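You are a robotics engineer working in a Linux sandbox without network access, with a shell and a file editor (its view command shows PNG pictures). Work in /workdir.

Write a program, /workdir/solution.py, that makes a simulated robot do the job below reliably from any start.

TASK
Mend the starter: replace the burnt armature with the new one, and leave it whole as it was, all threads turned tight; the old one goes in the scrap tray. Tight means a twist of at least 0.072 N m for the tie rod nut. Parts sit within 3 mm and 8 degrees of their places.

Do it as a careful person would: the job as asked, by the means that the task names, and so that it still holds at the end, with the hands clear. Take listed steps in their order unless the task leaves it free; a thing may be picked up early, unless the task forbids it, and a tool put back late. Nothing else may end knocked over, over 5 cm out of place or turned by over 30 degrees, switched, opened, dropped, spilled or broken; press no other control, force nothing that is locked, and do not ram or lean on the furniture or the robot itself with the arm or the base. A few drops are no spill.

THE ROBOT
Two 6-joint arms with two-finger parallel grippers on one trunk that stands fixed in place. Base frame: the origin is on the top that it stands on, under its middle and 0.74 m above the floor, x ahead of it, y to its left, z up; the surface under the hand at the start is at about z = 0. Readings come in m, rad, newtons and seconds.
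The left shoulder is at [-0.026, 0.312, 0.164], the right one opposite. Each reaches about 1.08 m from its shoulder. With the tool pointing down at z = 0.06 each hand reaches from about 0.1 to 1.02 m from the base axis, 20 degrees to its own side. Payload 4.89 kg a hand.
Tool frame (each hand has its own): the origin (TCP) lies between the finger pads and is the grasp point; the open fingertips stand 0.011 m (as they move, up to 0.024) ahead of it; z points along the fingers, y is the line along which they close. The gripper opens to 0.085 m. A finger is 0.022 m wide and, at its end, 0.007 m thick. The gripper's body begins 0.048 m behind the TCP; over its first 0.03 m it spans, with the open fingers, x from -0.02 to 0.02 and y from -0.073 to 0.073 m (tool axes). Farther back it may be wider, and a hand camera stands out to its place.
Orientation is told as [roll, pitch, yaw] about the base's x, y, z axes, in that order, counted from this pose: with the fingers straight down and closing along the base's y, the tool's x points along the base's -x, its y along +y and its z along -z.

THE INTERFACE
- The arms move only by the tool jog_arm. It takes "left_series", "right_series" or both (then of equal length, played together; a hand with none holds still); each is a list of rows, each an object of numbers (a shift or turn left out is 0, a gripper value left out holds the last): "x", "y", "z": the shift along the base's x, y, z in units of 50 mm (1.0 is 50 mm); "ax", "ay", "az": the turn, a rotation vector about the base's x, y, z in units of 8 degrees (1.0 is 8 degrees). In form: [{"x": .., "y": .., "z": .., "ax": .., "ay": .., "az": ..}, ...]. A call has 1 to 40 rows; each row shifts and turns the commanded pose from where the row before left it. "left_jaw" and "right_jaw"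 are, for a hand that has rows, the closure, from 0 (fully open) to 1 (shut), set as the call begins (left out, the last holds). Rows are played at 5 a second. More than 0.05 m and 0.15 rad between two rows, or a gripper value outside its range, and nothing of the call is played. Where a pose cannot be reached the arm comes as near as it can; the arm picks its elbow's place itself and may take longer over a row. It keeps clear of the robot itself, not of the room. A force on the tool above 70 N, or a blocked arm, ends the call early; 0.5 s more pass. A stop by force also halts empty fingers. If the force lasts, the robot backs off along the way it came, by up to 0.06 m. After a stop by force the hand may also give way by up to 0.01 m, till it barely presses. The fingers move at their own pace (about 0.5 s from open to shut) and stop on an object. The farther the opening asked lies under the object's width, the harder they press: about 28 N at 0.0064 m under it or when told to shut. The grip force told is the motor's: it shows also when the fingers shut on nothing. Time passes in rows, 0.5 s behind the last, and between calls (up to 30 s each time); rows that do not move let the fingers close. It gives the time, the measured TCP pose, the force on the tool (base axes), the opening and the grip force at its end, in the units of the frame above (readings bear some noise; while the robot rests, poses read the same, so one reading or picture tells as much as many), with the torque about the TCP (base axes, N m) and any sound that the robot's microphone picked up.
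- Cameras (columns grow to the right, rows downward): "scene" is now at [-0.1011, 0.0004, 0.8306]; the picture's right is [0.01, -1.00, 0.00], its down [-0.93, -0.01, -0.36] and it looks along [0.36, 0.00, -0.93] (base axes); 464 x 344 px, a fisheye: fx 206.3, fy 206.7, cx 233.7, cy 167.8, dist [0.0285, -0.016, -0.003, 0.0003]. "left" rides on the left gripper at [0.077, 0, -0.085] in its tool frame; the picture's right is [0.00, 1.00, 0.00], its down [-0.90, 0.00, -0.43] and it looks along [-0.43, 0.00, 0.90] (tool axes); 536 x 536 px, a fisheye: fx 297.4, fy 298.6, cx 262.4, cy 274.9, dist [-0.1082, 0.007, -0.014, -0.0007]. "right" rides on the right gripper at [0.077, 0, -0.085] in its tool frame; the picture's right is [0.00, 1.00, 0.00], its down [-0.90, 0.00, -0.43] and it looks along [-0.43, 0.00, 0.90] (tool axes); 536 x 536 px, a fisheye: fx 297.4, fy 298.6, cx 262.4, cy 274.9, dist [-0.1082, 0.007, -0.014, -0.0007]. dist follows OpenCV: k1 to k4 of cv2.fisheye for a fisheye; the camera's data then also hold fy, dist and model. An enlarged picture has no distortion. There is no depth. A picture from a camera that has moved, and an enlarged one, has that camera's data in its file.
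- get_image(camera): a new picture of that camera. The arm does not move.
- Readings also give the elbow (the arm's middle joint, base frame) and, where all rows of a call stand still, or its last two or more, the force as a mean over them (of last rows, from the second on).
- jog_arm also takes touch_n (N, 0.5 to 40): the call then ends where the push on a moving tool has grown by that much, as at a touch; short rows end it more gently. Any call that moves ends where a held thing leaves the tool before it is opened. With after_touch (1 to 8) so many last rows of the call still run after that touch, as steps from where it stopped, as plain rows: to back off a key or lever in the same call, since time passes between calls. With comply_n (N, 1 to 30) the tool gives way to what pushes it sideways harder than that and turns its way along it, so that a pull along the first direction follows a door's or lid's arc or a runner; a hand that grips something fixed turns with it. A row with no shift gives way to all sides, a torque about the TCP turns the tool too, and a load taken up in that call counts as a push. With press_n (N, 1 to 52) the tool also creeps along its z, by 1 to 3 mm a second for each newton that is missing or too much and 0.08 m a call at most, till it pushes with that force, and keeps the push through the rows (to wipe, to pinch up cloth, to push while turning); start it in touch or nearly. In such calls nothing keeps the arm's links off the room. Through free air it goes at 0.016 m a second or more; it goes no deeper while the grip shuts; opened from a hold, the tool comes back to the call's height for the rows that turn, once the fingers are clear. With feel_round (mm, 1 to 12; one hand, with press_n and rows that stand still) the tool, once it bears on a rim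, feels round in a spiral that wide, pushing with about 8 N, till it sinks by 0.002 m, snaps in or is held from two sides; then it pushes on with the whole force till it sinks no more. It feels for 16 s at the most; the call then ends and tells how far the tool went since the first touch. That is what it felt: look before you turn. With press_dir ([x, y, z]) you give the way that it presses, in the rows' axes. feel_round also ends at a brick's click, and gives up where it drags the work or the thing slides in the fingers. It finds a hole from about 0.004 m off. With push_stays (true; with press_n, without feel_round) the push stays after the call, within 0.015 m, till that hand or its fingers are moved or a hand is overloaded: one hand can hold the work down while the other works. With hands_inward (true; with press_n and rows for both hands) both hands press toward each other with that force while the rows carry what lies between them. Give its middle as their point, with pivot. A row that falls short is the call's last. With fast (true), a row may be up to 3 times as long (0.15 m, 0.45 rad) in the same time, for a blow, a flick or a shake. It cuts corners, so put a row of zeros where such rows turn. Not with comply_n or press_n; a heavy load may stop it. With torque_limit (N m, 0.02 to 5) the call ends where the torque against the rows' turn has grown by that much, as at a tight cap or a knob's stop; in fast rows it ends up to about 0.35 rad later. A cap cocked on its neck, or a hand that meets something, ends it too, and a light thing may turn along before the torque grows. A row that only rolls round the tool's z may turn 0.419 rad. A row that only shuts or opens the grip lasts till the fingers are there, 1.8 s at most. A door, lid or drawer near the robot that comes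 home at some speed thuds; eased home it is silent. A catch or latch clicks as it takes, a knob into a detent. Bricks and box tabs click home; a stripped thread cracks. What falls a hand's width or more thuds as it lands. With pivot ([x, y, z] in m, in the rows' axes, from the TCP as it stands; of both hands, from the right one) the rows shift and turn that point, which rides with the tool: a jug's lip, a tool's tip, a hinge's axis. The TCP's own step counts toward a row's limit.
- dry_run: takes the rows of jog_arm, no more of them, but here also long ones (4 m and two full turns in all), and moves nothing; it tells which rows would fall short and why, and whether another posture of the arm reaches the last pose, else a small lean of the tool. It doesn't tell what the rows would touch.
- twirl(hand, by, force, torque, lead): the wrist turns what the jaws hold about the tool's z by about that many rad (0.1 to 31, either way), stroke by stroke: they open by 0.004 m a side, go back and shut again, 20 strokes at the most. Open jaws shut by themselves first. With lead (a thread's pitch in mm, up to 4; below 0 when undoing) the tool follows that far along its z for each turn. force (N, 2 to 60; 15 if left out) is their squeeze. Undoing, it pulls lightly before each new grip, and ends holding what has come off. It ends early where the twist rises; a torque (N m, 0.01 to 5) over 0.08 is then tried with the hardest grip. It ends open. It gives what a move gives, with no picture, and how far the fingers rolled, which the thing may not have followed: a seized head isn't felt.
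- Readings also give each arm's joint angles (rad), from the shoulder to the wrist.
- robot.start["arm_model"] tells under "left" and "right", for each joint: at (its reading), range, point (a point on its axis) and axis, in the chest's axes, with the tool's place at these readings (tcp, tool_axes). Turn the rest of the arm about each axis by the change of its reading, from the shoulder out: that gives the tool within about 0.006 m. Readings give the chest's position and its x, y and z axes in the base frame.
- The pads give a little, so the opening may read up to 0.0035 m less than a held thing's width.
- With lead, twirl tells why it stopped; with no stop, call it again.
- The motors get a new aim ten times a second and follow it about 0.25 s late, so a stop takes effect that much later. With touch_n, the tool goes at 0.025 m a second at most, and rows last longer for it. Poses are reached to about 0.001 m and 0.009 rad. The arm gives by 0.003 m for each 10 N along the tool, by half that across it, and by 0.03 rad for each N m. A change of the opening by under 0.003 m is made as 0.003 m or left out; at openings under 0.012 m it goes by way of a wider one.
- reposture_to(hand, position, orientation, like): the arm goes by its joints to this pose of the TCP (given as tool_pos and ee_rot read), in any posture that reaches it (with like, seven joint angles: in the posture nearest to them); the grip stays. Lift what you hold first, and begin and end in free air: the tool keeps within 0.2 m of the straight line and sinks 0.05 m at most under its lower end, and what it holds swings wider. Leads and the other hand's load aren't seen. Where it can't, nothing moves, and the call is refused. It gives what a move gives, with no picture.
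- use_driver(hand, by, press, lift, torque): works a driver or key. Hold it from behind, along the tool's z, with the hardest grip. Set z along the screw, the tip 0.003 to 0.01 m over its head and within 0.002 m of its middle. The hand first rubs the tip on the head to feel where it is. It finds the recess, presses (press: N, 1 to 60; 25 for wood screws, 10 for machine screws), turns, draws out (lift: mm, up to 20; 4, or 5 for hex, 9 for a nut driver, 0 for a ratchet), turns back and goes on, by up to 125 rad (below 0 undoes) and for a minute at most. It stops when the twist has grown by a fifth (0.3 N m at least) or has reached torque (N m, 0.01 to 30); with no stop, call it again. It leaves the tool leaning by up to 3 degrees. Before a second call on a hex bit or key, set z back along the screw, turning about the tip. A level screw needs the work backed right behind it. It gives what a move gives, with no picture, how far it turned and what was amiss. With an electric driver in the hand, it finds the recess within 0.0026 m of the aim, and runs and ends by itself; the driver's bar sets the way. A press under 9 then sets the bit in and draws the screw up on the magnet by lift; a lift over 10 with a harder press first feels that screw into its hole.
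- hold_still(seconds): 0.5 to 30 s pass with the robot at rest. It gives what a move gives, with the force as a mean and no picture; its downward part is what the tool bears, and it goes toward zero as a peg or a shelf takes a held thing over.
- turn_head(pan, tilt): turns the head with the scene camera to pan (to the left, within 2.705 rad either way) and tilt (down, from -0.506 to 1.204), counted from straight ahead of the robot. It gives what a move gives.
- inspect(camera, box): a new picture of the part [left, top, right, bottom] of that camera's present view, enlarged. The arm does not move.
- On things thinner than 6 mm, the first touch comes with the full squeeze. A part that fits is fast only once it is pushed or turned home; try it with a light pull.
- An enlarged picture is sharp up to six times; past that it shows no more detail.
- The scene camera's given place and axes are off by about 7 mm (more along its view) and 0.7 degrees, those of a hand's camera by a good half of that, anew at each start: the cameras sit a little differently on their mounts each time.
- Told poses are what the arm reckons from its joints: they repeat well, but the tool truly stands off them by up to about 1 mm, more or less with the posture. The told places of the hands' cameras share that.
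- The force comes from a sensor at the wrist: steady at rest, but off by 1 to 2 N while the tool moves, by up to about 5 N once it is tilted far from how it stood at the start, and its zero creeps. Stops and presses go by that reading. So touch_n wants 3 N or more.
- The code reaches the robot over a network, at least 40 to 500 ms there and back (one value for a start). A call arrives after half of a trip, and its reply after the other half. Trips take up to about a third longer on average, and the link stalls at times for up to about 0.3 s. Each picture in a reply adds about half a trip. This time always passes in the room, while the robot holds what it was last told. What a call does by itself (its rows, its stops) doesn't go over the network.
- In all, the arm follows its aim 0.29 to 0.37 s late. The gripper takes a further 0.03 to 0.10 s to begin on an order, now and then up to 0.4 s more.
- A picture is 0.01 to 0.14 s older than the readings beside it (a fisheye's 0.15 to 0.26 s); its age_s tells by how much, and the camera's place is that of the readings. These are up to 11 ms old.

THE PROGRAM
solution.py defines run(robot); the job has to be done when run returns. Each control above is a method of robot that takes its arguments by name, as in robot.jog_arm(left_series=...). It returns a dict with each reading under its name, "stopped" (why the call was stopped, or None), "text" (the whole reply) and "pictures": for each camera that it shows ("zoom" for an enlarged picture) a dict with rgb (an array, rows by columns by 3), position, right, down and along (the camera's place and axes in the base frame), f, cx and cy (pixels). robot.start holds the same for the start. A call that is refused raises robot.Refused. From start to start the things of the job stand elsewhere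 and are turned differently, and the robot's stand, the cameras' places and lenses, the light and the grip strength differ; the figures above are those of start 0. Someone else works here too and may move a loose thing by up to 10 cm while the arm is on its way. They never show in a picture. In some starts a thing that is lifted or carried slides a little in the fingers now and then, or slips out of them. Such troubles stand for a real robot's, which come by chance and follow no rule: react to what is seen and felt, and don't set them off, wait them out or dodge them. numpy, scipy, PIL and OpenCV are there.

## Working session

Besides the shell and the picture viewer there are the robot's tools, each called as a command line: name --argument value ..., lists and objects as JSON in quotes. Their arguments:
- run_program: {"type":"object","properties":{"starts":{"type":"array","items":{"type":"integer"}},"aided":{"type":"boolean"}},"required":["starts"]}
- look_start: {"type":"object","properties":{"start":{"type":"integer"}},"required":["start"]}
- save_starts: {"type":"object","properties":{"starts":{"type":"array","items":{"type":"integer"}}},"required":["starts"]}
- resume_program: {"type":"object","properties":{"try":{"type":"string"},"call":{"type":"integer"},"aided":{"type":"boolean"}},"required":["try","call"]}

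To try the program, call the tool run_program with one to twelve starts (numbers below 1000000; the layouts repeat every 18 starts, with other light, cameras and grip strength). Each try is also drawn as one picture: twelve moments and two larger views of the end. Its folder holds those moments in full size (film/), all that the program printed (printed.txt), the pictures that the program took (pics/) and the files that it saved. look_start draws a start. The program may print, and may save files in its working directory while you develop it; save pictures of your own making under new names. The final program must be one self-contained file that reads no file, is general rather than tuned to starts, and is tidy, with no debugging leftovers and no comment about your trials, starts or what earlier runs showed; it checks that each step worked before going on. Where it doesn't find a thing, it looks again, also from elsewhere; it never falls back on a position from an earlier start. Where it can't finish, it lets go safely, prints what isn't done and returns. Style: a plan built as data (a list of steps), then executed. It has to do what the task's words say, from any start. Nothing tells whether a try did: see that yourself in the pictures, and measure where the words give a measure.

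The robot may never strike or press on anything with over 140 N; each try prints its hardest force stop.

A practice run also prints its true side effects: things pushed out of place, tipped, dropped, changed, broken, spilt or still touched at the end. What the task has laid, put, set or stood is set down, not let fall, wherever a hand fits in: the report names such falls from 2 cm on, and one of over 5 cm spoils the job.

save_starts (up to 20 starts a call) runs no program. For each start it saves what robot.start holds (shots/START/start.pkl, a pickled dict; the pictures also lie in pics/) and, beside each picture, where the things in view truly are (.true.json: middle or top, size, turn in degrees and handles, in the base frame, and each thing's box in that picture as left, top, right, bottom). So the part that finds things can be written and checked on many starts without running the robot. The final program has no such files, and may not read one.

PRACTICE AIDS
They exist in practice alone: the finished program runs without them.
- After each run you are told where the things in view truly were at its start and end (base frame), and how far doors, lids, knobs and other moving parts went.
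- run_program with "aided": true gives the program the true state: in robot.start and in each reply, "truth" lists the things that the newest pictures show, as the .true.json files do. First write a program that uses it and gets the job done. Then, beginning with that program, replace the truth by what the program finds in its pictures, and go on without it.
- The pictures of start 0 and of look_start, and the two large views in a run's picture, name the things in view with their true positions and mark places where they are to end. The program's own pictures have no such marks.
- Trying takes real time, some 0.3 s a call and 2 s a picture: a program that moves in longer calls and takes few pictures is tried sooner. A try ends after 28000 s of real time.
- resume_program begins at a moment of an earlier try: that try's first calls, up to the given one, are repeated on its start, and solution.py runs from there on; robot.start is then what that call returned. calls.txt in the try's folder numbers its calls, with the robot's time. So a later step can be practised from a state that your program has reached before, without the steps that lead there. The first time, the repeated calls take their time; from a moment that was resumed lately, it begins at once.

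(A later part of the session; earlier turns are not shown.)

```bash
cd /workdir && cat src/g_plan.py; cat src/b_shapes.py
```

```text
# ---------------------------------------------------------------- the job

FIRM = 0.12         # N m; the twist that the nuts are given, well over the 0.072 asked for
TIGHT = 0.085       # N m; the least that will do where the hexagon begins to prise the jaws apart


class Job(Hands):
    """The steps. Each starts from whatever state things are in, so it can be tried again."""

    def survey(self):
        """Find the things and the bounds of the bench, and bring out the arm that suits the starter's place."""
        self.use(None)
        for arm in self.arms:
            for stop in arm.way_to_rest:
                arm.go(stop)
        view = self.overview()
        self.starter.pose = frame(yaw=QUARTER)
        if not self.spot(view, self.starter):
            raise Trouble('the starter is not to be seen')
        hidden = [thing for thing in (self.tray, *self.parts_in('loose')) if not self.spot(view, thing)]
        for thing in hidden:
            thing.pose, thing.lost = self.starter.pose, True
        self.wood = largest(view.ground('wood'))
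        self.wall = GROUND[self.wood][:, 1].min()
        pale = view.ground('pale') & np.all(GROUND > (self.starter.pose[0, 3], self.wall + 0.04), -1)
        patches, _ = label(pale)
        pale &= np.bincount(patches.ravel())[patches] > 300
        self.leaflets = np.array([GROUND[column.argmax(), k] for k, column in enumerate(pale.T)
                                  if column.any() and k % 3 == 0]).reshape(-1, 2)
        work = [self.starter.pose @ shift(x, 0, z) for x, z in ((ROD, 0.15), (-ROD, 0.15), (ROD, 0.19), (-ROD, 0.19),
                                                                (0, 0.118), (0, 0.27))]
        self.worker = max(self.arms, key=lambda arm: min(0.015, *(
            max(self.gap(arm, pose @ frame(yaw=turn), self.posts(), pose[:3, 3]) for turn in (0, HALF)) for pose in work)))
        self.use(self.worker)
        for thing in hidden:
            self.find(thing)

    def locate(self, part):
        """Find a loose part; a nut may turn out to be on its rod after all."""
        if part.place == 'loose':
            self.find(part)
            if part.threaded and apart(part.pose, self.starter.pose @ part.seat) < 0.003:
                part.place = 'starter'

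    def remove(self, part):
        """Take a part off the starter and put it on the bench."""
        self.locate(part)
        if part.place == 'starter' or apart(part.pose, self.starter.pose) < self.starter.radius:
            self.set_aside(part)
            self.find(part)

    def scrap(self, part):
        """Lay a part in the scrap tray, and see that it is there."""
        if part.place != 'tray':
            self.find(self.tray)
            self.take(part)
            self.lay_in_tray()
        view = self.find(self.tray)
        inside = np.all(abs((GROUND - self.tray.pose[:2, 3]) @ self.tray.pose[:2, :2]) < (0.064, 0.049), -1)
        if np.sum(inside & ~view.ground('red', TRAY_FLOOR + part.radius)) * CELL ** 2 < 2 * part.radius ** 2:
            part.place, part.lost = 'loose', True
            raise Trouble(f'the {part.name} is not in the tray')

    def fit(self, part):
        """Put a part on its seat in the starter; a flat one has to show there straight."""
        self.locate(part)
        if part.place != 'starter':
            if part.tilt:
                self.stand_up(part)
            self.find(self.starter)
            self.take(part)
            if part.tilt:
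                raise Trouble(f'the {part.name} has fallen over')
            self.insert()
        if part.period >= QUARTER:
            view = self.find(self.starter)
            seat = self.starter.pose @ part.seat
            part.pose, score = self.match(view, part, seat, 0.006, turn=QUARTER / 2)
            if score < SURE or apart(part.pose, seat) > 0.0025 or abs(wrap(yaw_of(part.pose) - yaw_of(seat))) > 0.1:
                part.place = 'loose'
                raise Trouble(f'the {part.name} is off its seat')

    def run_down(self, nut):
        """Screw a nut down its rod until it bears on the cover."""
        self.fit(nut)
        stopped = None
        for _ in range(7):
            self.sight(nut)
            if stopped and nut.pose[2, 3] < nut.seat[2, 3] + 0.002:
                return
            self.straddle(nut)
            stopped = self.arm.do('twirl', hand=self.arm.side, by=31, force=15, torque=0.1, lead=1.0)
        self.take(nut)
        raise Trouble(f'the {nut.name} does not go down its thread')

    def tighten(self, nut):
        """Turn a nut on with the hardest grip until the wrist feels that it is tight."""
        arm = self.arm
        for _ in range(4):
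            self.sight(nut)
            self.straddle(nut)
            slack, twist, tight = arm.twist(), 0.0, False
            arm.jaws(0)
            start = arm.pose
            for turn in np.arange(0.1, 1.05, 0.1):
                if tight or not arm.holding:
                    break
                arm.go(start @ frame(yaw=-turn))
                twist = max(twist, arm.twist() - slack)
                tight = twist >= (TIGHT if arm.read('grip_width') > nut.width + 0.0006 else FIRM)
            arm.jaws(nut.width + nut.play)
            if tight:
                return
        raise Trouble(f'the {nut.name} does not get tight')

    def withdraw(self):
        """Take the hand clear."""
        self.use(None)

    def recover(self):
        """Get the hand up out of the work and empty: note a part that has left the jaws, or put it down."""
        arm, part = self.arm, self.held
        arm.do('hold_still', seconds=1)
        if part and not arm.holding:
            self.leave('loose')
            part.lost = True
        if not self.held:
            arm.jaws(arm.read('grip_width') + 0.01)
        arm.go(self.above(arm.pose), stride=0.01)
        if self.held:
            self.set_aside(part)

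    def carry_out(self, step, parts):
        """Do one step, trying again after trouble; whether it is done."""
        trouble = None
        for arm in self.arms:
            arm.dead_ends = []
        for _ in range(8):
            try:
                if not trouble:
                    self.use(self.worker)
                elif self.arm:
                    self.recover()
                    self.use(self.other(self.arm) if isinstance(trouble, Cramped) else self.arm)
                getattr(self, step)(*parts)
                return True
            except (Trouble, self.robot.Refused) as error:
                trouble = error
                print(f'{step}: {error}')
        return False

    def give_up(self):
        """Put down what is held and take the hand clear."""
        for action in self.recover, self.withdraw:
            with suppress(Trouble, self.robot.Refused):
                if self.arm:
                    action()


PLAN = [
    ('survey',),
    ('remove', 'first nut'),
    ('remove', 'second nut'),
    ('remove', 'end cover'),
    ('remove', 'brush plate'),
    ('scrap', 'burnt armature'),
    ('fit', 'new armature'),
    ('fit', 'brush plate'),
    ('fit', 'end cover'),
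    ('run_down', 'first nut'),
    ('run_down', 'second nut'),
    ('tighten', 'first nut'),
    ('tighten', 'second nut'),
    ('withdraw',),
]


def run(robot):
    job = Job(robot)
    for number, (step, *names) in enumerate(PLAN):
        if not job.carry_out(step, [job.parts[name] for name in names]):
            job.give_up()
            print('Not done:', '; '.join(' '.join(rest) for rest in PLAN[number:]))
            return
    print('The starter is mended and the burnt armature is in the scrap tray.')


# ---------------------------------------------------------------- what the things look like
# An outline is a table of edge points: each row holds a point, its tangent and the way it faces.

SPACING = 0.001
SURE = 0.3          # the score from which an outline counts as seen
LEANS = np.radians([0, 10, -10, 20, -20, 30, -30])


def rim(circles, z, side=0, top=0):
    """The level, convex edge round some circles (x, y, radius) at height z.

    With `side` 1 it shows only where it faces the camera, with -1 only where it faces away;
    `top` lets it show from above as well or, if it is negative, from below.
    """
    cloud = np.vstack([(x, y) + radius * around(96) for x, y, radius in circles])
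    hull = cv2.convexHull((cloud * 1000).astype(np.float32))[:, 0].astype(float) / 1000
    legs = np.roll(hull, -1, 0) - hull
    length = norm(legs, axis=1)
    ends = np.cumsum(length)
    count = round(ends[-1] / SPACING)
    run = (np.arange(count) + 0.5) * ends[-1] / count
    leg = np.searchsorted(ends, run)
    along = legs[leg] / length[leg, None]
    points = hull[leg] + along * (run - ends[leg] + length[leg])[:, None]
    ones = np.ones(count)
    return np.c_[points, z * ones, along, 0 * ones, side * along[:, 1], -side * along[:, 0], top * ones]


def circle(radius, z, x=0.0, **showing):
    return rim([(x, 0, radius)], z, **showing)


def box(length, width, z, radius=0.0, **showing):
    corners = product((length / 2 - radius, radius - length / 2), (width / 2 - radius, radius - width / 2), [radius])
    return rim(corners, z, **showing)


def flanks(radius, low, high, hidden=0.0):
    """The two sides of an upright cylinder, seen from along x; `hidden` hides them from above."""
    return np.array([(0, y, z, 0, 0, 1, x, 0, -hidden)
                     for x in (1, -1) for y in (radius, -radius) for z in np.arange(low, high, SPACING)])


def moved(outline, pose):
    turn = pose[:3, :3].T
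    return np.c_[apply(pose, outline[:, :3]), outline[:, 3:6] @ turn, outline[:, 6:] @ turn]


ROD, ROD_TOP, COVER_TOP = 0.039, 0.141, 0.128
ROD_END = circle(0.003, ROD_TOP)
BASE_PLATE = box(0.1284, 0.1044, 0.010, 0.008)
CASE_RIM = np.vstack([circle(0.028, 0.0975), circle(0.0255, 0.0975)])


@dataclass(eq=False)
class Thing:
    """Something on the bench, and what is known of where it is."""
    name: str
    outline: np.ndarray
    radius: float
    height: float
    period: float               # the turn that brings it onto itself; 0 if it is round
    colour: str = None          # by which it can be picked out from afar
    tilts: tuple = ()           # the pitches, other than upright, at which it can come to rest
    perches: tuple = ()         # the heights at which it can come to rest on the starter
    profile: np.ndarray = None  # its outline when it lies on its side, if that differs
    clear: float = SURE         # the score from which it is not looked for any further
    lost: bool = False          # whether its pose is only a guess
    pose: np.ndarray = field(default_factory=lambda: np.eye(4))

    @property
    def middle(self):
        return apply(self.pose, UP * self.height / 2)

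    @property
    def points(self):
        return apply(self.pose, self.outline[:, :3])

    @property
    def reach(self):
        return np.hypot(self.radius, self.height / 2)

    @property
    def small(self):
        """Whether one picture is too little to tell how high it is, or if it is upside down."""
        return self.reach < 0.015

    @property
    def tilt(self):
        """Its pitch to the nearest quarter turn; 0 if it is upright."""
        return QUARTER * round(pitch_of(frame(yaw=-yaw_of(self.pose)) @ self.pose) / QUARTER)

    @property
    def lying(self):
        return on_its_side(self.pose)

    @property
    def level(self):
        """The height of what it rests on."""
        return self.middle[2] - (self.radius if self.lying else self.height / 2)

    @property
    def freedom(self):
        """How far a rough pose of it may be off while it rests at its level, along and about its own axes."""
        return (0, 0.002, 0.002, 0.05, 0, 0) if self.lying else (0.002, 0.002, 0, 0, 0, 0.05 * bool(self.period))

    def outline_at(self, pose):
        return self.profile if self.profile is not None and on_its_side(pose) else self.outline

    def resting(self, place, yaw, tilt=0.0):
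        """Its pose when it rests at that pitch with its middle over that place."""
        rise = self.radius if abs(tilt) == QUARTER else self.height / 2
        return frame(place, yaw) @ frame(UP * rise, pitch=tilt) @ shift(z=-self.height / 2)


@dataclass(eq=False)
class Part(Thing):
    """A part of the starter."""
    seat: np.ndarray = None     # its place in the starter's frame
    entry: float = 0.0          # the height of its foot a little before it meets its guides
    rise: float = 0.0           # how far over the seat it comes to rest by itself
    grip: float = 0.0           # the height on it where the pads take it; if it has fallen, they take its middle
    width: float = 0.0          # what the jaws read there
    girth: float = 0.0          # what they read when it has fallen over
    play: float = 0.0           # how much wider the jaws are on their way round it
    weight: float = 0.0         # in newtons
    threaded: bool = False
    place: str = 'starter'      # 'starter', 'loose', 'hand' or 'tray'
    snags: tuple = ()           # the yaws at which the fingers could not get round it

    @property
    def span(self):
        return self.girth if self.tilt else self.width

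    @property
    def hang(self):
        """How far it may reach under the TCP when it is held."""
        return PAD + (self.reach if self.tilt else self.grip)

    @property
    def turns(self):
        """The yaws, counted from its own, at which the jaws can close on it."""
        two_ways = self.lying or (self.place == 'starter' and not self.threaded)
        return np.arange(0, FULL - 0.01, HALF if two_ways else self.period or FULL / 8)

    def hand(self, turn, lean, z=None):
        """The hand's pose with the pads at the part, or at height z over it, and the fingertips off the ground."""
        pads = self.middle if self.tilt else apply(self.pose, UP * self.grip)
        lowest = self.level + (TIPS - PAD + 0.001) * np.cos(lean) + 0.011 * abs(np.sin(lean))
        return frame((*pads[:2], max(z or pads[2], lowest)), yaw_of(self.pose) + turn, lean) @ shift(z=PAD)

    def grips(self):
        """The ways to take it; at a nut on its rod, with room to turn."""
        seated = self.place == 'starter'
        sweep = (0, 0.5, -0.5, 1, -1) if seated and self.threaded else [0]
        return [[self.hand(turn + swept, lean) for swept in sweep]
                for turn, lean in product(self.turns, [0] if seated else LEANS)]

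    def turnings(self):
        """The ways to take it where it has fallen, lift it, pitch it toward upright and set it down again.

        A flat part that is upside down is set on its edge beyond the balance, to tip over from there.
        """
        swing = QUARTER if self.lying or self.threaded else np.radians(110)
        high, low = self.level + self.reach + 0.03, self.level + (self.height / 2 if self.lying else self.radius)
        ways = []
        for turn, lean in product(self.turns, np.radians([60, 55, 45, 35, -35, -45, -55])):
            end = lean - np.sign(lean) * swing
            if abs(end) < 1 and (not self.lying or lean * self.tilt * np.cos(turn) > 0):
                ways.append([self.hand(turn, *stop) for stop in ((lean,), (lean, high), (end, high), (end, low))])
        return ways


def nut(name, x):
    corners = [(*corner, 0) for corner in 0.012 / np.sqrt(3) * around(6)]
    flange = [circle(0.0074, 0.0012, side=1, top=0.1), circle(0.0074, 0, side=1, top=-5)]
    outline = np.vstack([*flange, rim(corners, 0.012, side=1, top=5), circle(0.0038, 0.012, top=1),
                         circle(0.0038, 0, top=-1)])
    # On its side it rests on a flat, with the flange propping that end up.
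    profile = np.vstack([*flange, moved(rim(corners, 0.012, side=1, top=0.5), frame(yaw=QUARTER)),
                         flanks(0.0069, 0.002, 0.012), moved(flanks(0.0035, 0.002, 0.012), shift(-0.006))])
    return Part(name, outline, 0.008, 0.012, FULL / 6, tilts=(QUARTER,), perches=(COVER_TOP,), clear=0.5,
                profile=moved(profile, frame((0.0004,), pitch=0.14)), seat=shift(x, 0, COVER_TOP), entry=0.145,
                rise=0.0065, grip=0.008, width=0.012, girth=0.014, play=0.01, threaded=True)


def end_cover():
    plate = [(0, 0, 0.0287), (ROD, 0, 0.0092), (-ROD, 0, 0.0092)]
    outline = np.vstack([rim(plate, 0.0222, side=-1, top=0.05), rim(plate, 0.0145, side=1, top=-0.05),
                         circle(0.0111, 0.027, top=1), *(circle(0.0038, 0.023, x, top=1) for x in (ROD, -ROD)),
                         *(circle(radius, 0, top=-1) for radius in (0.029, 0.0248)), circle(0.0042, 0.015, top=-1)])
    return Part('end cover', outline, 0.049, 0.027, HALF, tilts=(HALF,), perches=(0.105, 0.115, 0.126), clear=0.45,
                seat=shift(z=0.105), entry=0.134, grip=0.010, width=0.058, girth=0.057, play=0.027, weight=1.0)


def brush_plate():
    brushes = [moved(box(0.008, 0.008, 0.012, top=1), frame(yaw=(k + 0.5) * QUARTER) @ shift(0.019)) for k in range(4)]
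    outline = np.vstack([circle(0.0282, 0.012, top=1), circle(0.0242, 0.012, top=1), *brushes,
                         circle(0.0282, 0, top=-1), circle(0.0135, 0, top=-1)])
    return Part('brush plate', outline, 0.028, 0.012, QUARTER, tilts=(HALF,), perches=(0.093, 0.102, 0.11), clear=0.6,
                seat=shift(z=0.093), entry=0.118, grip=0.0065, width=0.056, girth=0.056, play=0.02, weight=1.0)


def armature(name, **known):
    outline = np.vstack([circle(0.0032, 0.108, top=1), circle(0.0108, 0.097, side=1, top=2),
                         circle(0.0196, 0.0665, side=1, top=0.3), circle(0.0196, 0.032, side=1, top=-0.1),
                         flanks(0.0111, 0.078, 0.097), flanks(0.0204, 0.033, 0.066),
                         flanks(0.005, 0.001, 0.022, hidden=1.5), flanks(0.004, 0.098, 0.107, hidden=1.5)])
    return Part(name, outline, 0.02, 0.108, 0, tilts=(QUARTER,), perches=(0.013, 0.022), clear=0.42,
                seat=shift(z=0.013), entry=0.072, grip=0.092, width=0.022, girth=0.04, play=0.018, weight=5.4, **known)


def scrap_tray():
    outline = np.vstack([box(0.16, 0.13, 0.04, 0.014), box(0.152, 0.122, 0.04, 0.01)])
    return Thing('scrap tray', outline, 0.1, 0.04, HALF, 'red', lost=True)
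```

```bash
cd /workdir && cat src/a_geom.py src/z_debug.py; cat dev/probe_upset.py; cat dev/ed.py; cat /tmp/runmock.sh
```

```text
"""Mend the starter: swap its burnt armature for the new one and close it up tight.

Frames are 4x4 matrices. A part's frame has its origin under its middle and z up its axis, and the
jaws close along its y. A hand's frame sits at the TCP, with z up while the fingers point down.
Lengths are in metres. The job itself is PLAN, at the end of the file.
"""
from contextlib import suppress
from dataclasses import dataclass, field, replace
from itertools import cycle, product

import cv2
import numpy as np
from numpy.linalg import inv, norm
from scipy.ndimage import binary_dilation, distance_transform_edt, label, map_coordinates, uniform_filter
from scipy.spatial.transform import Rotation

UP = np.array([0.0, 0.0, 1.0])
QUARTER, HALF, FULL = np.pi / 2, np.pi, 2 * np.pi
PAD = 0.0185        # from the TCP down to where the pads take things
TIPS = 0.024        # from the TCP down to the fingertips


class Trouble(Exception):
    """Something did not work out; the step is tried again from what is seen then."""


class Cramped(Trouble):
    """The working arm has no room for a move; the other one may have."""


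# ---------------------------------------------------------------- frames

def frame(place=(), yaw=0.0, pitch=0.0, roll=0.0):
    pose = np.eye(4)
    pose[:3, :3] = Rotation.from_euler('xyz', [roll, pitch, yaw]).as_matrix()
    pose[:len(place), 3] = place
    return pose


def shift(x=0.0, y=0.0, z=0.0):
    pose = np.eye(4)
    pose[:3, 3] = x, y, z
    return pose


def nudge(six):
    """The frame for a shift and a rotation vector."""
    pose = shift(*six[:3])
    pose[:3, :3] = Rotation.from_rotvec(six[3:]).as_matrix()
    return pose


def apply(pose, points):
    return np.asarray(points, float) @ pose[:3, :3].T + pose[:3, 3]


def yaw_of(pose):
    return np.arctan2(-pose[0, 1], pose[1, 1])


def pitch_of(pose):
    return np.arctan2(pose[0, 2], pose[2, 2])


def lean_of(pose):
    return np.arccos(np.clip(pose[2, 2], -1, 1))


def on_its_side(pose):
    return abs(pose[2, 2]) < np.cos(QUARTER / 2)


def wrap(angle, period=FULL):
    return (angle + period / 2) % period - period / 2


def apart(a, b):
    """The level distance between two frames."""
    return norm(a[:2, 3] - b[:2, 3])


def between(some, others):
    """The least gap between two sets of balls (x, y, z, radius)."""
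    return np.min(norm(some[:, None, :3] - others[:, :3], axis=-1) - some[:, 3:] - others[:, 3])


def spread(reach, step):
    """Evenly spaced values from -reach to reach, with 0 among them."""
    return np.arange(-round(reach / step), round(reach / step) + 1) * step


def around(count):
    """That many points on the unit circle."""
    angle = np.arange(count) * FULL / count
    return np.c_[np.cos(angle), np.sin(angle)]


# ================================================================ DEV ONLY
import pickle as _pk, sys as _sys, time as _time, traceback as _tb
_LOG = open('log.txt', 'w'); _FITS = []; _J = []
def _log(*a): _LOG.write(' '.join(map(str, a)) + '\n'); _LOG.flush()
def _p(p): return '[%.1f %.1f %.1f y%.1f l%.1f]' % (*(1e3 * p[:3, 3]), np.degrees(yaw_of(p)), np.degrees(lean_of(p)))
def _name(o):
    j = _J[0]
    return next((t.name for t in (j.starter, j.tray, *j.parts.values()) if t.outline is o or t.profile is o), 'held ' + j.held.name if j.held else '?')
_WATCH = ('starter case', 'scrap tray', 'tie rod nut', 'end cover', 'brush plate', 'new armature', 'burnt armature')
class _Proxy:
    def __init__(s, r): s._r = r; s.start = r.start; s.Refused = r.Refused; s.n = 0; s.seen = {}
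    def __getattr__(s, name):
        def call(**k):
            s.n += 1; o = getattr(s._r, name)(**k); fr = _sys._getframe(1); chain = []
            while fr and len(chain) < 4:
                if fr.f_code.co_name not in ('do', 'move', 'go', 'carry_out', 'run', '_run'): chain.append(fr.f_code.co_name)
                if fr.f_code.co_name == 'carry_out': break
                fr = fr.f_back
            sd = 'right' if 'right_series' in k or k.get('hand') == 'right' or k.get('camera') == 'right' else 'left'
            if name == 'dry_run':
                if 'short' in o['text']: _log('   DRY', chain[-1], o['text'][:130])
                return o
            if name == 'hold_still' and _J[0].arm: sd = _J[0].arm.side
            for p in o.get('pictures', {}).values(): p['n'] = s.n
            ks = {a: (len(b) if a.endswith('series') else round(b, 3) if isinstance(b, float) else b) for a, b in k.items()}
            line = '#%d t%.0f %s %s %s' % (s.n, o.get('time', 0), '<'.join(c for c in chain if c[0] != '<'), name, ','.join(f'{a[-6:]}={b}' for a, b in ks.items()))
            if sd + '_tool_pos' in o and name != 'inspect':
                line += ' %s F%s Mz%s w%s g%s' % (_p(frame(o[sd + '_tool_pos'], *o[sd + '_ee_rot'][::-1])), o[sd + '_force'], o[sd + '_moment'][2], o[sd + '_grip_width'], o[sd + '_gripper_force'])
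            if o.get('stopped'): line += ' STOP ' + str(o['stopped'])[:160]
            ex = [l for l in o['text'].split('\n') if not l.startswith(('time', 'left_', 'right_', 'chest', 'head pan', 'stopped')) and l.strip() and 'joints allow' not in l]
            if ex and name not in ('inspect', 'get_image'): line += ' TEXT ' + ' | '.join(ex)[:220]
            _log(line)
            tr = o.get('truth')
            if tr:
                tr = tr if isinstance(tr, list) else tr['things']
                new = []
                for t in tr:
                    if t['name'] in _WATCH:
                        txt = '%s %s y%s l%s z%s' % (t['name'], t['centre'][:2], t['yaw'], t['tilt'], t['foot_top_z'][0])
                        if txt not in s.seen: s.seen[txt] = 1; new.append(txt)
                if new: _log('   TRUE', '; '.join(new))
            return o
        return call
_search, _refine = search, refine
def search(view, outline, poses, radius, step, odds=None):
    t = _time.process_time(); pose, score = _search(view, outline, poses, radius, step, odds)
    if _sys._getframe(1).f_code.co_name == 'check_hold' or (_sys._getframe(1).f_code.co_name == '<listcomp>' and score < .3 and radius < .01): return pose, score
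    _log('   search', _name(outline), 'r%.0f' % (radius * 1e3), _p(pose), 'score %.2f' % score, 'cpu %.1f' % (_time.process_time() - t))
    _FITS.append(dict(kind='search', n=[view.picture.get('n')], name=_name(outline), outline=outline, pose=pose, mount=view.mount, score=score, by=_sys._getframe(1).f_code.co_name))
    return pose, score
def refine(views, outline, pose, *a, **k):
    new = _refine(views, outline, pose, *a, **k); by = _sys._getframe(1).f_code.co_name
    _log('   refine', _name(outline), _p(new), ('slip ' + _p(shift(z=PAD) @ inv(_J[0].arm.pose) @ new)) if by == 'check_hold' else '', np.round(views[0].mount * 1e3, 1) if len(views) > 2 else '')
    _FITS.append(dict(kind='refine', n=[v.picture.get('n') for v in views], name=_name(outline), outline=outline, pose=new, mount=views[0].mount, by=by, hand=_J[0].arm.pose))
    return new
_carry, _init, _run, _print = Job.carry_out, Job.__init__, run, print
def _carry_out(self, step, parts):
    _log('=== STEP', step, [p.name for p in parts]); ok = _carry(self, step, parts)
    _pk.dump([{**f, 'outline': f['outline'].astype(np.float32) if f['kind'] == 'refine' or f['score'] < .35 else None} for f in _FITS], open('fits.pkl', 'wb'))
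    return ok
def _new_init(self, robot): _J[:] = [self]; _init(self, robot)
Job.carry_out, Job.__init__ = _carry_out, _new_init
_check = Job.check_hold
def _check_hold(self):
    old = self.hold; _check(self)
    if old is not self.hold: _log('   HOLD', _p(old), '->', _p(self.hold))
Job.check_hold = _check_hold
def print(*a): _log('!!!', *a); _print(*a)
def run(robot):
    try: _run(_Proxy(robot))
    except Exception: _log(_tb.format_exc()); raise


def _fake(part):
    if part.lying: return part.resting((*part.middle[:2], part.level), yaw_of(part.pose) + HALF, part.tilt)
    return part.resting((*part.middle[:2], part.level), yaw_of(part.pose), HALF)
def _ways(part): return replace(part, pose=_fake(part)).turnings()
_ways_down = Job.ways_down
def _roomy(self, part, site):
    if part.tilt or part.name not in _TODO: return _ways_down(self, part, site)
    there = replace(part, pose=self.on_site(part, site))
    return [[there.pose @ inv(self.hold), shift(z=CRUISE) @ rest[0], *rest] for rest in _ways(there)]
Job.ways_down = _roomy
_TODO = {}
def _upset(self, part, times):
    for k in range(times):
        self.sight(part, _ways)
        if k and not part.lying: _log('PROBE not lying'); break
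        part.pose = _fake(part)
        _, lifted, turned, end = self.straddle(part, Part.turnings)
        self.grasp(part, lifted[2, 3]); self.arm.go(turned, stride=0.01); self.lower(end); self.release('loose')
        part.lost = True
    self.find(part); _log('PROBE result', part.name, _p(part.pose))
def _step(self, part):
    times = _TODO.pop(part.name, 0)
    try: times and _upset(self, part, times)
    except Trouble as e: _log('PROBE trouble', e); part.lost = True; self.recover()
def _pick(self):
    k = int(abs(self.robot.start['left_tool_pos'][0]) * 1e4) % 2
    _TODO.update({'brush plate': 1}); _log('PROBE', _TODO)
def _other(self):
    self.use(self.other(self.arm)); self.find(self.starter); _log('PROBE other', _p(self.starter.pose))
Job.upset, Job.pick, Job.swap = _step, _pick, _other
PLAN[-1:-1] = [('swap',)]
PLAN[2:2] = [('upset', 'first nut')]
PLAN[5:5] = [('upset', 'end cover')]
PLAN[7:7] = [('upset', 'brush plate')]
PLAN[1:1] = [('pick',)]
def edit(path,*pairs):
    s=open('/workdir/src/'+path).read()
    for a,b in pairs:
        assert s.count(a)==1,(path,a,s.count(a))
        s=s.replace(a,b)
    open('/workdir/src/'+path,'w').write(s)
cd /workdir; (OMP_NUM_THREADS=1 python3 dev/mock.py 0 1 2 3 4 5 6 7 8 > /tmp/a.txt 2>&1 & OMP_NUM_THREADS=1 python3 dev/mock.py 9 10 11 12 13 14 15 16 17 > /tmp/b.txt 2>&1; wait); cat /tmp/a.txt /tmp/b.txt | uniq | cut -c1-330
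```

```bash
cd /workdir && cat src/c_view.py
```

```text
# ---------------------------------------------------------------- pictures

# Bounds on how much redder, yellower and brighter than the bench's wood a colour is, on a log scale.
COLOURS = {'wood': ((-0.07, -0.14, -9), (0.08, 0.2, 9)),
           'blue': ((-9, -9, -9), (-0.3, -0.55, 9)),
           'red': ((0.55, -0.8, -9), (9, -0.1, 9)),
           'copper': ((0.2, 0, -9), (1, 1.5, 9)),
           'pale': ((-0.3, -0.6, 0), (-0.09, -0.2, 9))}
WOOD = np.array([0.18, 0.36, 4.9])
CELL = 0.004
GROUND = np.stack(np.meshgrid(np.arange(0, 0.75, CELL), np.arange(-0.85, 0.25, CELL), indexing='ij'), -1)


class View:
    """One picture with its camera; `mount` corrects the camera's told place."""

    def __init__(self, picture, mount=np.zeros(6)):
        self.picture, self.mount = picture, mount
        self.rgb = np.asarray(picture['rgb'], np.float32)
        self.told = shift(*picture['position'])
        self.told[:3, :3] = np.transpose([picture[axis] for axis in ('right', 'down', 'along')])

    @property
    def camera(self):
        return self.told @ nudge(self.mount)

    def project(self, points):
        camera, lens = self.camera, self.picture
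        x, y, z = np.moveaxis((points - camera[:3, 3]) @ camera[:3, :3], -1, 0)
        if lens.get('model') == 'fisheye':
            radius = np.hypot(x, y) + 1e-12
            angle = np.minimum(np.arctan2(radius, z), 1.25)
            scale = angle * np.polyval([*lens['dist'][::-1], 1], angle ** 2) / radius
        else:
            scale = 1 / np.maximum(z, 1e-3)
        return np.stack([lens['cx'] + lens['f'] * scale * x, lens['cy'] + lens.get('fy', lens['f']) * scale * y], -1)

    def pixel(self, point):
        """The size of one pixel at that point."""
        return abs((point - self.camera[:3, 3]) @ self.camera[:3, 2]) / self.picture['f']

    def frame_round(self, points):
        """The square [left, top, right, bottom] of this picture that holds the points."""
        at, size = self.project(points), np.array(self.rgb.shape[1::-1]) - 1
        side = np.clip(np.ptp(at, axis=0).max(), size.min() / 6, size.min())
        corner = np.clip((at.min(0) + at.max(0) - side) / 2, 0, size - side)
        return [int(v) for v in (*corner, *(corner.astype(int) + int(side)))]

    def ground(self, colour, z=0.0):
        """Which cells of GROUND, raised to height z, show that colour."""
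        red, green, blue = np.moveaxis(np.log(cv2.blur(self.rgb, (3, 3)) + 8), -1, 0)
        tint = np.dstack([red - green, green - blue, green])
        woody = np.all(abs(tint - WOOD) < (0.1, 0.18, 9), -1)
        tint -= np.median(tint[woody], 0) if woody.any() else WOOD
        low, high = COLOURS[colour]
        mask = np.all((tint > low) & (tint < high), -1).astype(np.uint8)
        at = self.project(np.dstack([GROUND, np.full(GROUND.shape[:2], z)])).astype(np.float32)
        return cv2.remap(mask, at, None, cv2.INTER_NEAREST) > 0

    def patch(self, colour, z, allowed):
        """The middle of the largest patch of that colour in the allowed cells that stands on wood, or None."""
        mask, wood = self.ground(colour, z) & allowed, self.ground('wood', z)
        if colour != 'red':
            mask &= ~binary_dilation(self.ground('red', z), iterations=3)
        patches, count = label(mask)
        best, middle = 3.0, None
        for cells in (patches == k for k in range(1, count + 1)):
            if cells.sum() > best:
                worth = cells.sum() * wood[binary_dilation(cells, iterations=8) & ~cells].mean()
                if worth > best:
                    best, middle = worth, (GROUND[cells].min(0) + GROUND[cells].max(0)) / 2
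        return middle

    def edges(self, outline, pose):
        """Which of the outline's points show, where they lie in the picture, and their normals."""
        outline = moved(outline, pose)
        points, sight = outline[:, :3], self.camera[:3, 3] - outline[:, :3]
        at = self.project(points)
        shown = np.sum(outline[:, 6:] * sight, 1) >= 0
        shown &= abs(np.sum(outline[:, 3:6] * sight, 1)) < 0.94 * norm(sight, axis=1)
        shown &= np.all((at > 4) & (at < np.array(self.rgb.shape[1::-1]) - 5), 1)
        tangent = self.project(points + 1e-4 * outline[:, 3:6]) - at
        return shown, at, tangent[:, ::-1] * [1, -1] / (norm(tangent, axis=1)[:, None] + 1e-12)

    def edge_field(self, blur):
        """Per pixel, the doubled angle of the edge there, as a vector of length 0 to 1."""
        image = cv2.GaussianBlur(np.log(self.rgb + 25), (0, 0), blur)
        gx, gy = (cv2.Sobel(image, -1, *axes) * blur / 8 for axes in ((1, 0), (0, 1)))
        strength = np.sum(gx ** 2 + gy ** 2, -1) + 0.05 ** 2
        return np.dstack([np.sum(gx ** 2 - gy ** 2, -1), np.sum(2 * gx * gy, -1)]) / strength[..., None]

    def nearest_edges(self, at, normal, reach):
        """How far along each normal the clearest edge lies, and how clear it is (0 to 1)."""
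        steps = spread(reach + 1.5, 0.5)
        line = at[:, None] + steps[:, None] * normal[:, None]
        image = cv2.GaussianBlur(self.rgb, (0, 0), 0.9)
        colour = np.dstack([map_coordinates(image[..., c], [line[..., 1], line[..., 0]], order=1, mode='nearest')
                            for c in range(3)])
        slope = norm(colour[:, 4:] - colour[:, :-4], axis=-1) / (colour.mean((1, 2))[:, None] + 25)
        left, middle, right = slope[:, :-2], slope[:, 1:-1], slope[:, 2:]
        where = steps[3:-3] + 0.25 * (right - left) / np.maximum(2 * middle - left - right, 1e-9)
        clear = np.where((middle > left) & (middle >= right), middle ** 2 / (middle ** 2 + 0.15 ** 2), 0)
        best = np.arange(len(at)), np.argmax(clear * np.exp(-(steps[3:-3] / reach) ** 2), 1)
        return np.where(clear[best] > 0, where[best], 0), clear[best]


def largest(mask):
    """The largest patch of a mask."""
    patches, _ = label(mask)
    return mask & (patches == np.argmax(np.bincount(patches[mask], minlength=1)))


def search(view, outline, poses, radius, step, odds=None):
    """Slide the outline level from each of the poses; the best pose and its score (0 to 1). `odds` weighs the slides."""
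    field = view.edge_field(max(1.0, 0.6 * step / view.pixel(apply(poses[0], outline[:, :3]).mean(0))))
    line = spread(radius, step)
    grid = np.array([(x, y, 0) for x, y in product(line, line) if np.hypot(x, y) <= radius + step / 2])
    weights = odds(grid) if odds else np.ones(len(grid))
    outline = outline[::max(1, round(step / SPACING))]
    best, best_score, best_worth = poses[0], 0.0, 0.0
    for pose in poses:
        shown, _, normal = view.edges(outline, pose)
        if shown.sum() < 8:
            continue
        nx, ny = normal[shown].T
        doubled = np.c_[nx ** 2 - ny ** 2, 2 * nx * ny]
        points = apply(pose, outline[shown, :3])
        seen = (cv2.remap(field, view.project(points + slides[:, None]).astype(np.float32), None, cv2.INTER_LINEAR)
                for slides in np.array_split(grid, 1 + len(grid) // 2000))
        scores = np.concatenate([np.mean(np.sum(edges * doubled, -1), -1) for edges in seen])
        k = np.argmax(scores * weights)
        if scores[k] * weights[k] > best_worth:
            best, best_score, best_worth = shift(*grid[k]) @ pose, float(scores[k]), scores[k] * weights[k]
    return best, best_score


def refine(views, outline, pose, give, mount_give=(0,) * 6, reaches=(4, 3, 2, 1.5, 1.5)):
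    """Pull the outline onto the edges in the views, by robust least squares.

    `give` and `mount_give` say how far the pose and the views' mount may be off, axis by axis.
    """
    give = np.r_[give, mount_give]
    free, mount = np.flatnonzero(give), views[0].mount
    unit = np.eye(len(free))

    def placed(change):
        full = np.zeros(12)
        full[free] = change * give[free]
        for each in views:
            each.mount = mount + full[6:]
        return pose @ nudge(full[:6])

    change = np.zeros(len(free))
    for reach in reaches:
        rows = []
        for view in views:
            shown, at, normal = view.edges(outline, placed(change))
            at, normal, points = at[shown], normal[shown], outline[shown, :3]
            if shown.any():
                found = view.nearest_edges(at, normal, reach)
                moves = [view.project(apply(placed(change + 1e-3 * axis), points)) - at for axis in unit]
                rows.append((1e3 * np.sum(moves * normal[None], -1).T, *found))
        if not rows:
            break
        slope, gap, clear = map(np.concatenate, zip(*rows))
        step = np.zeros(len(free))
        for _ in range(6):
            weight = clear / (1 + ((gap - slope @ step) / (0.35 * reach)) ** 2) ** 2 / 4
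            step = np.linalg.solve(slope.T * weight @ slope + unit, slope.T * weight @ gap - change)
        change = change + step
    return placed(change)
```

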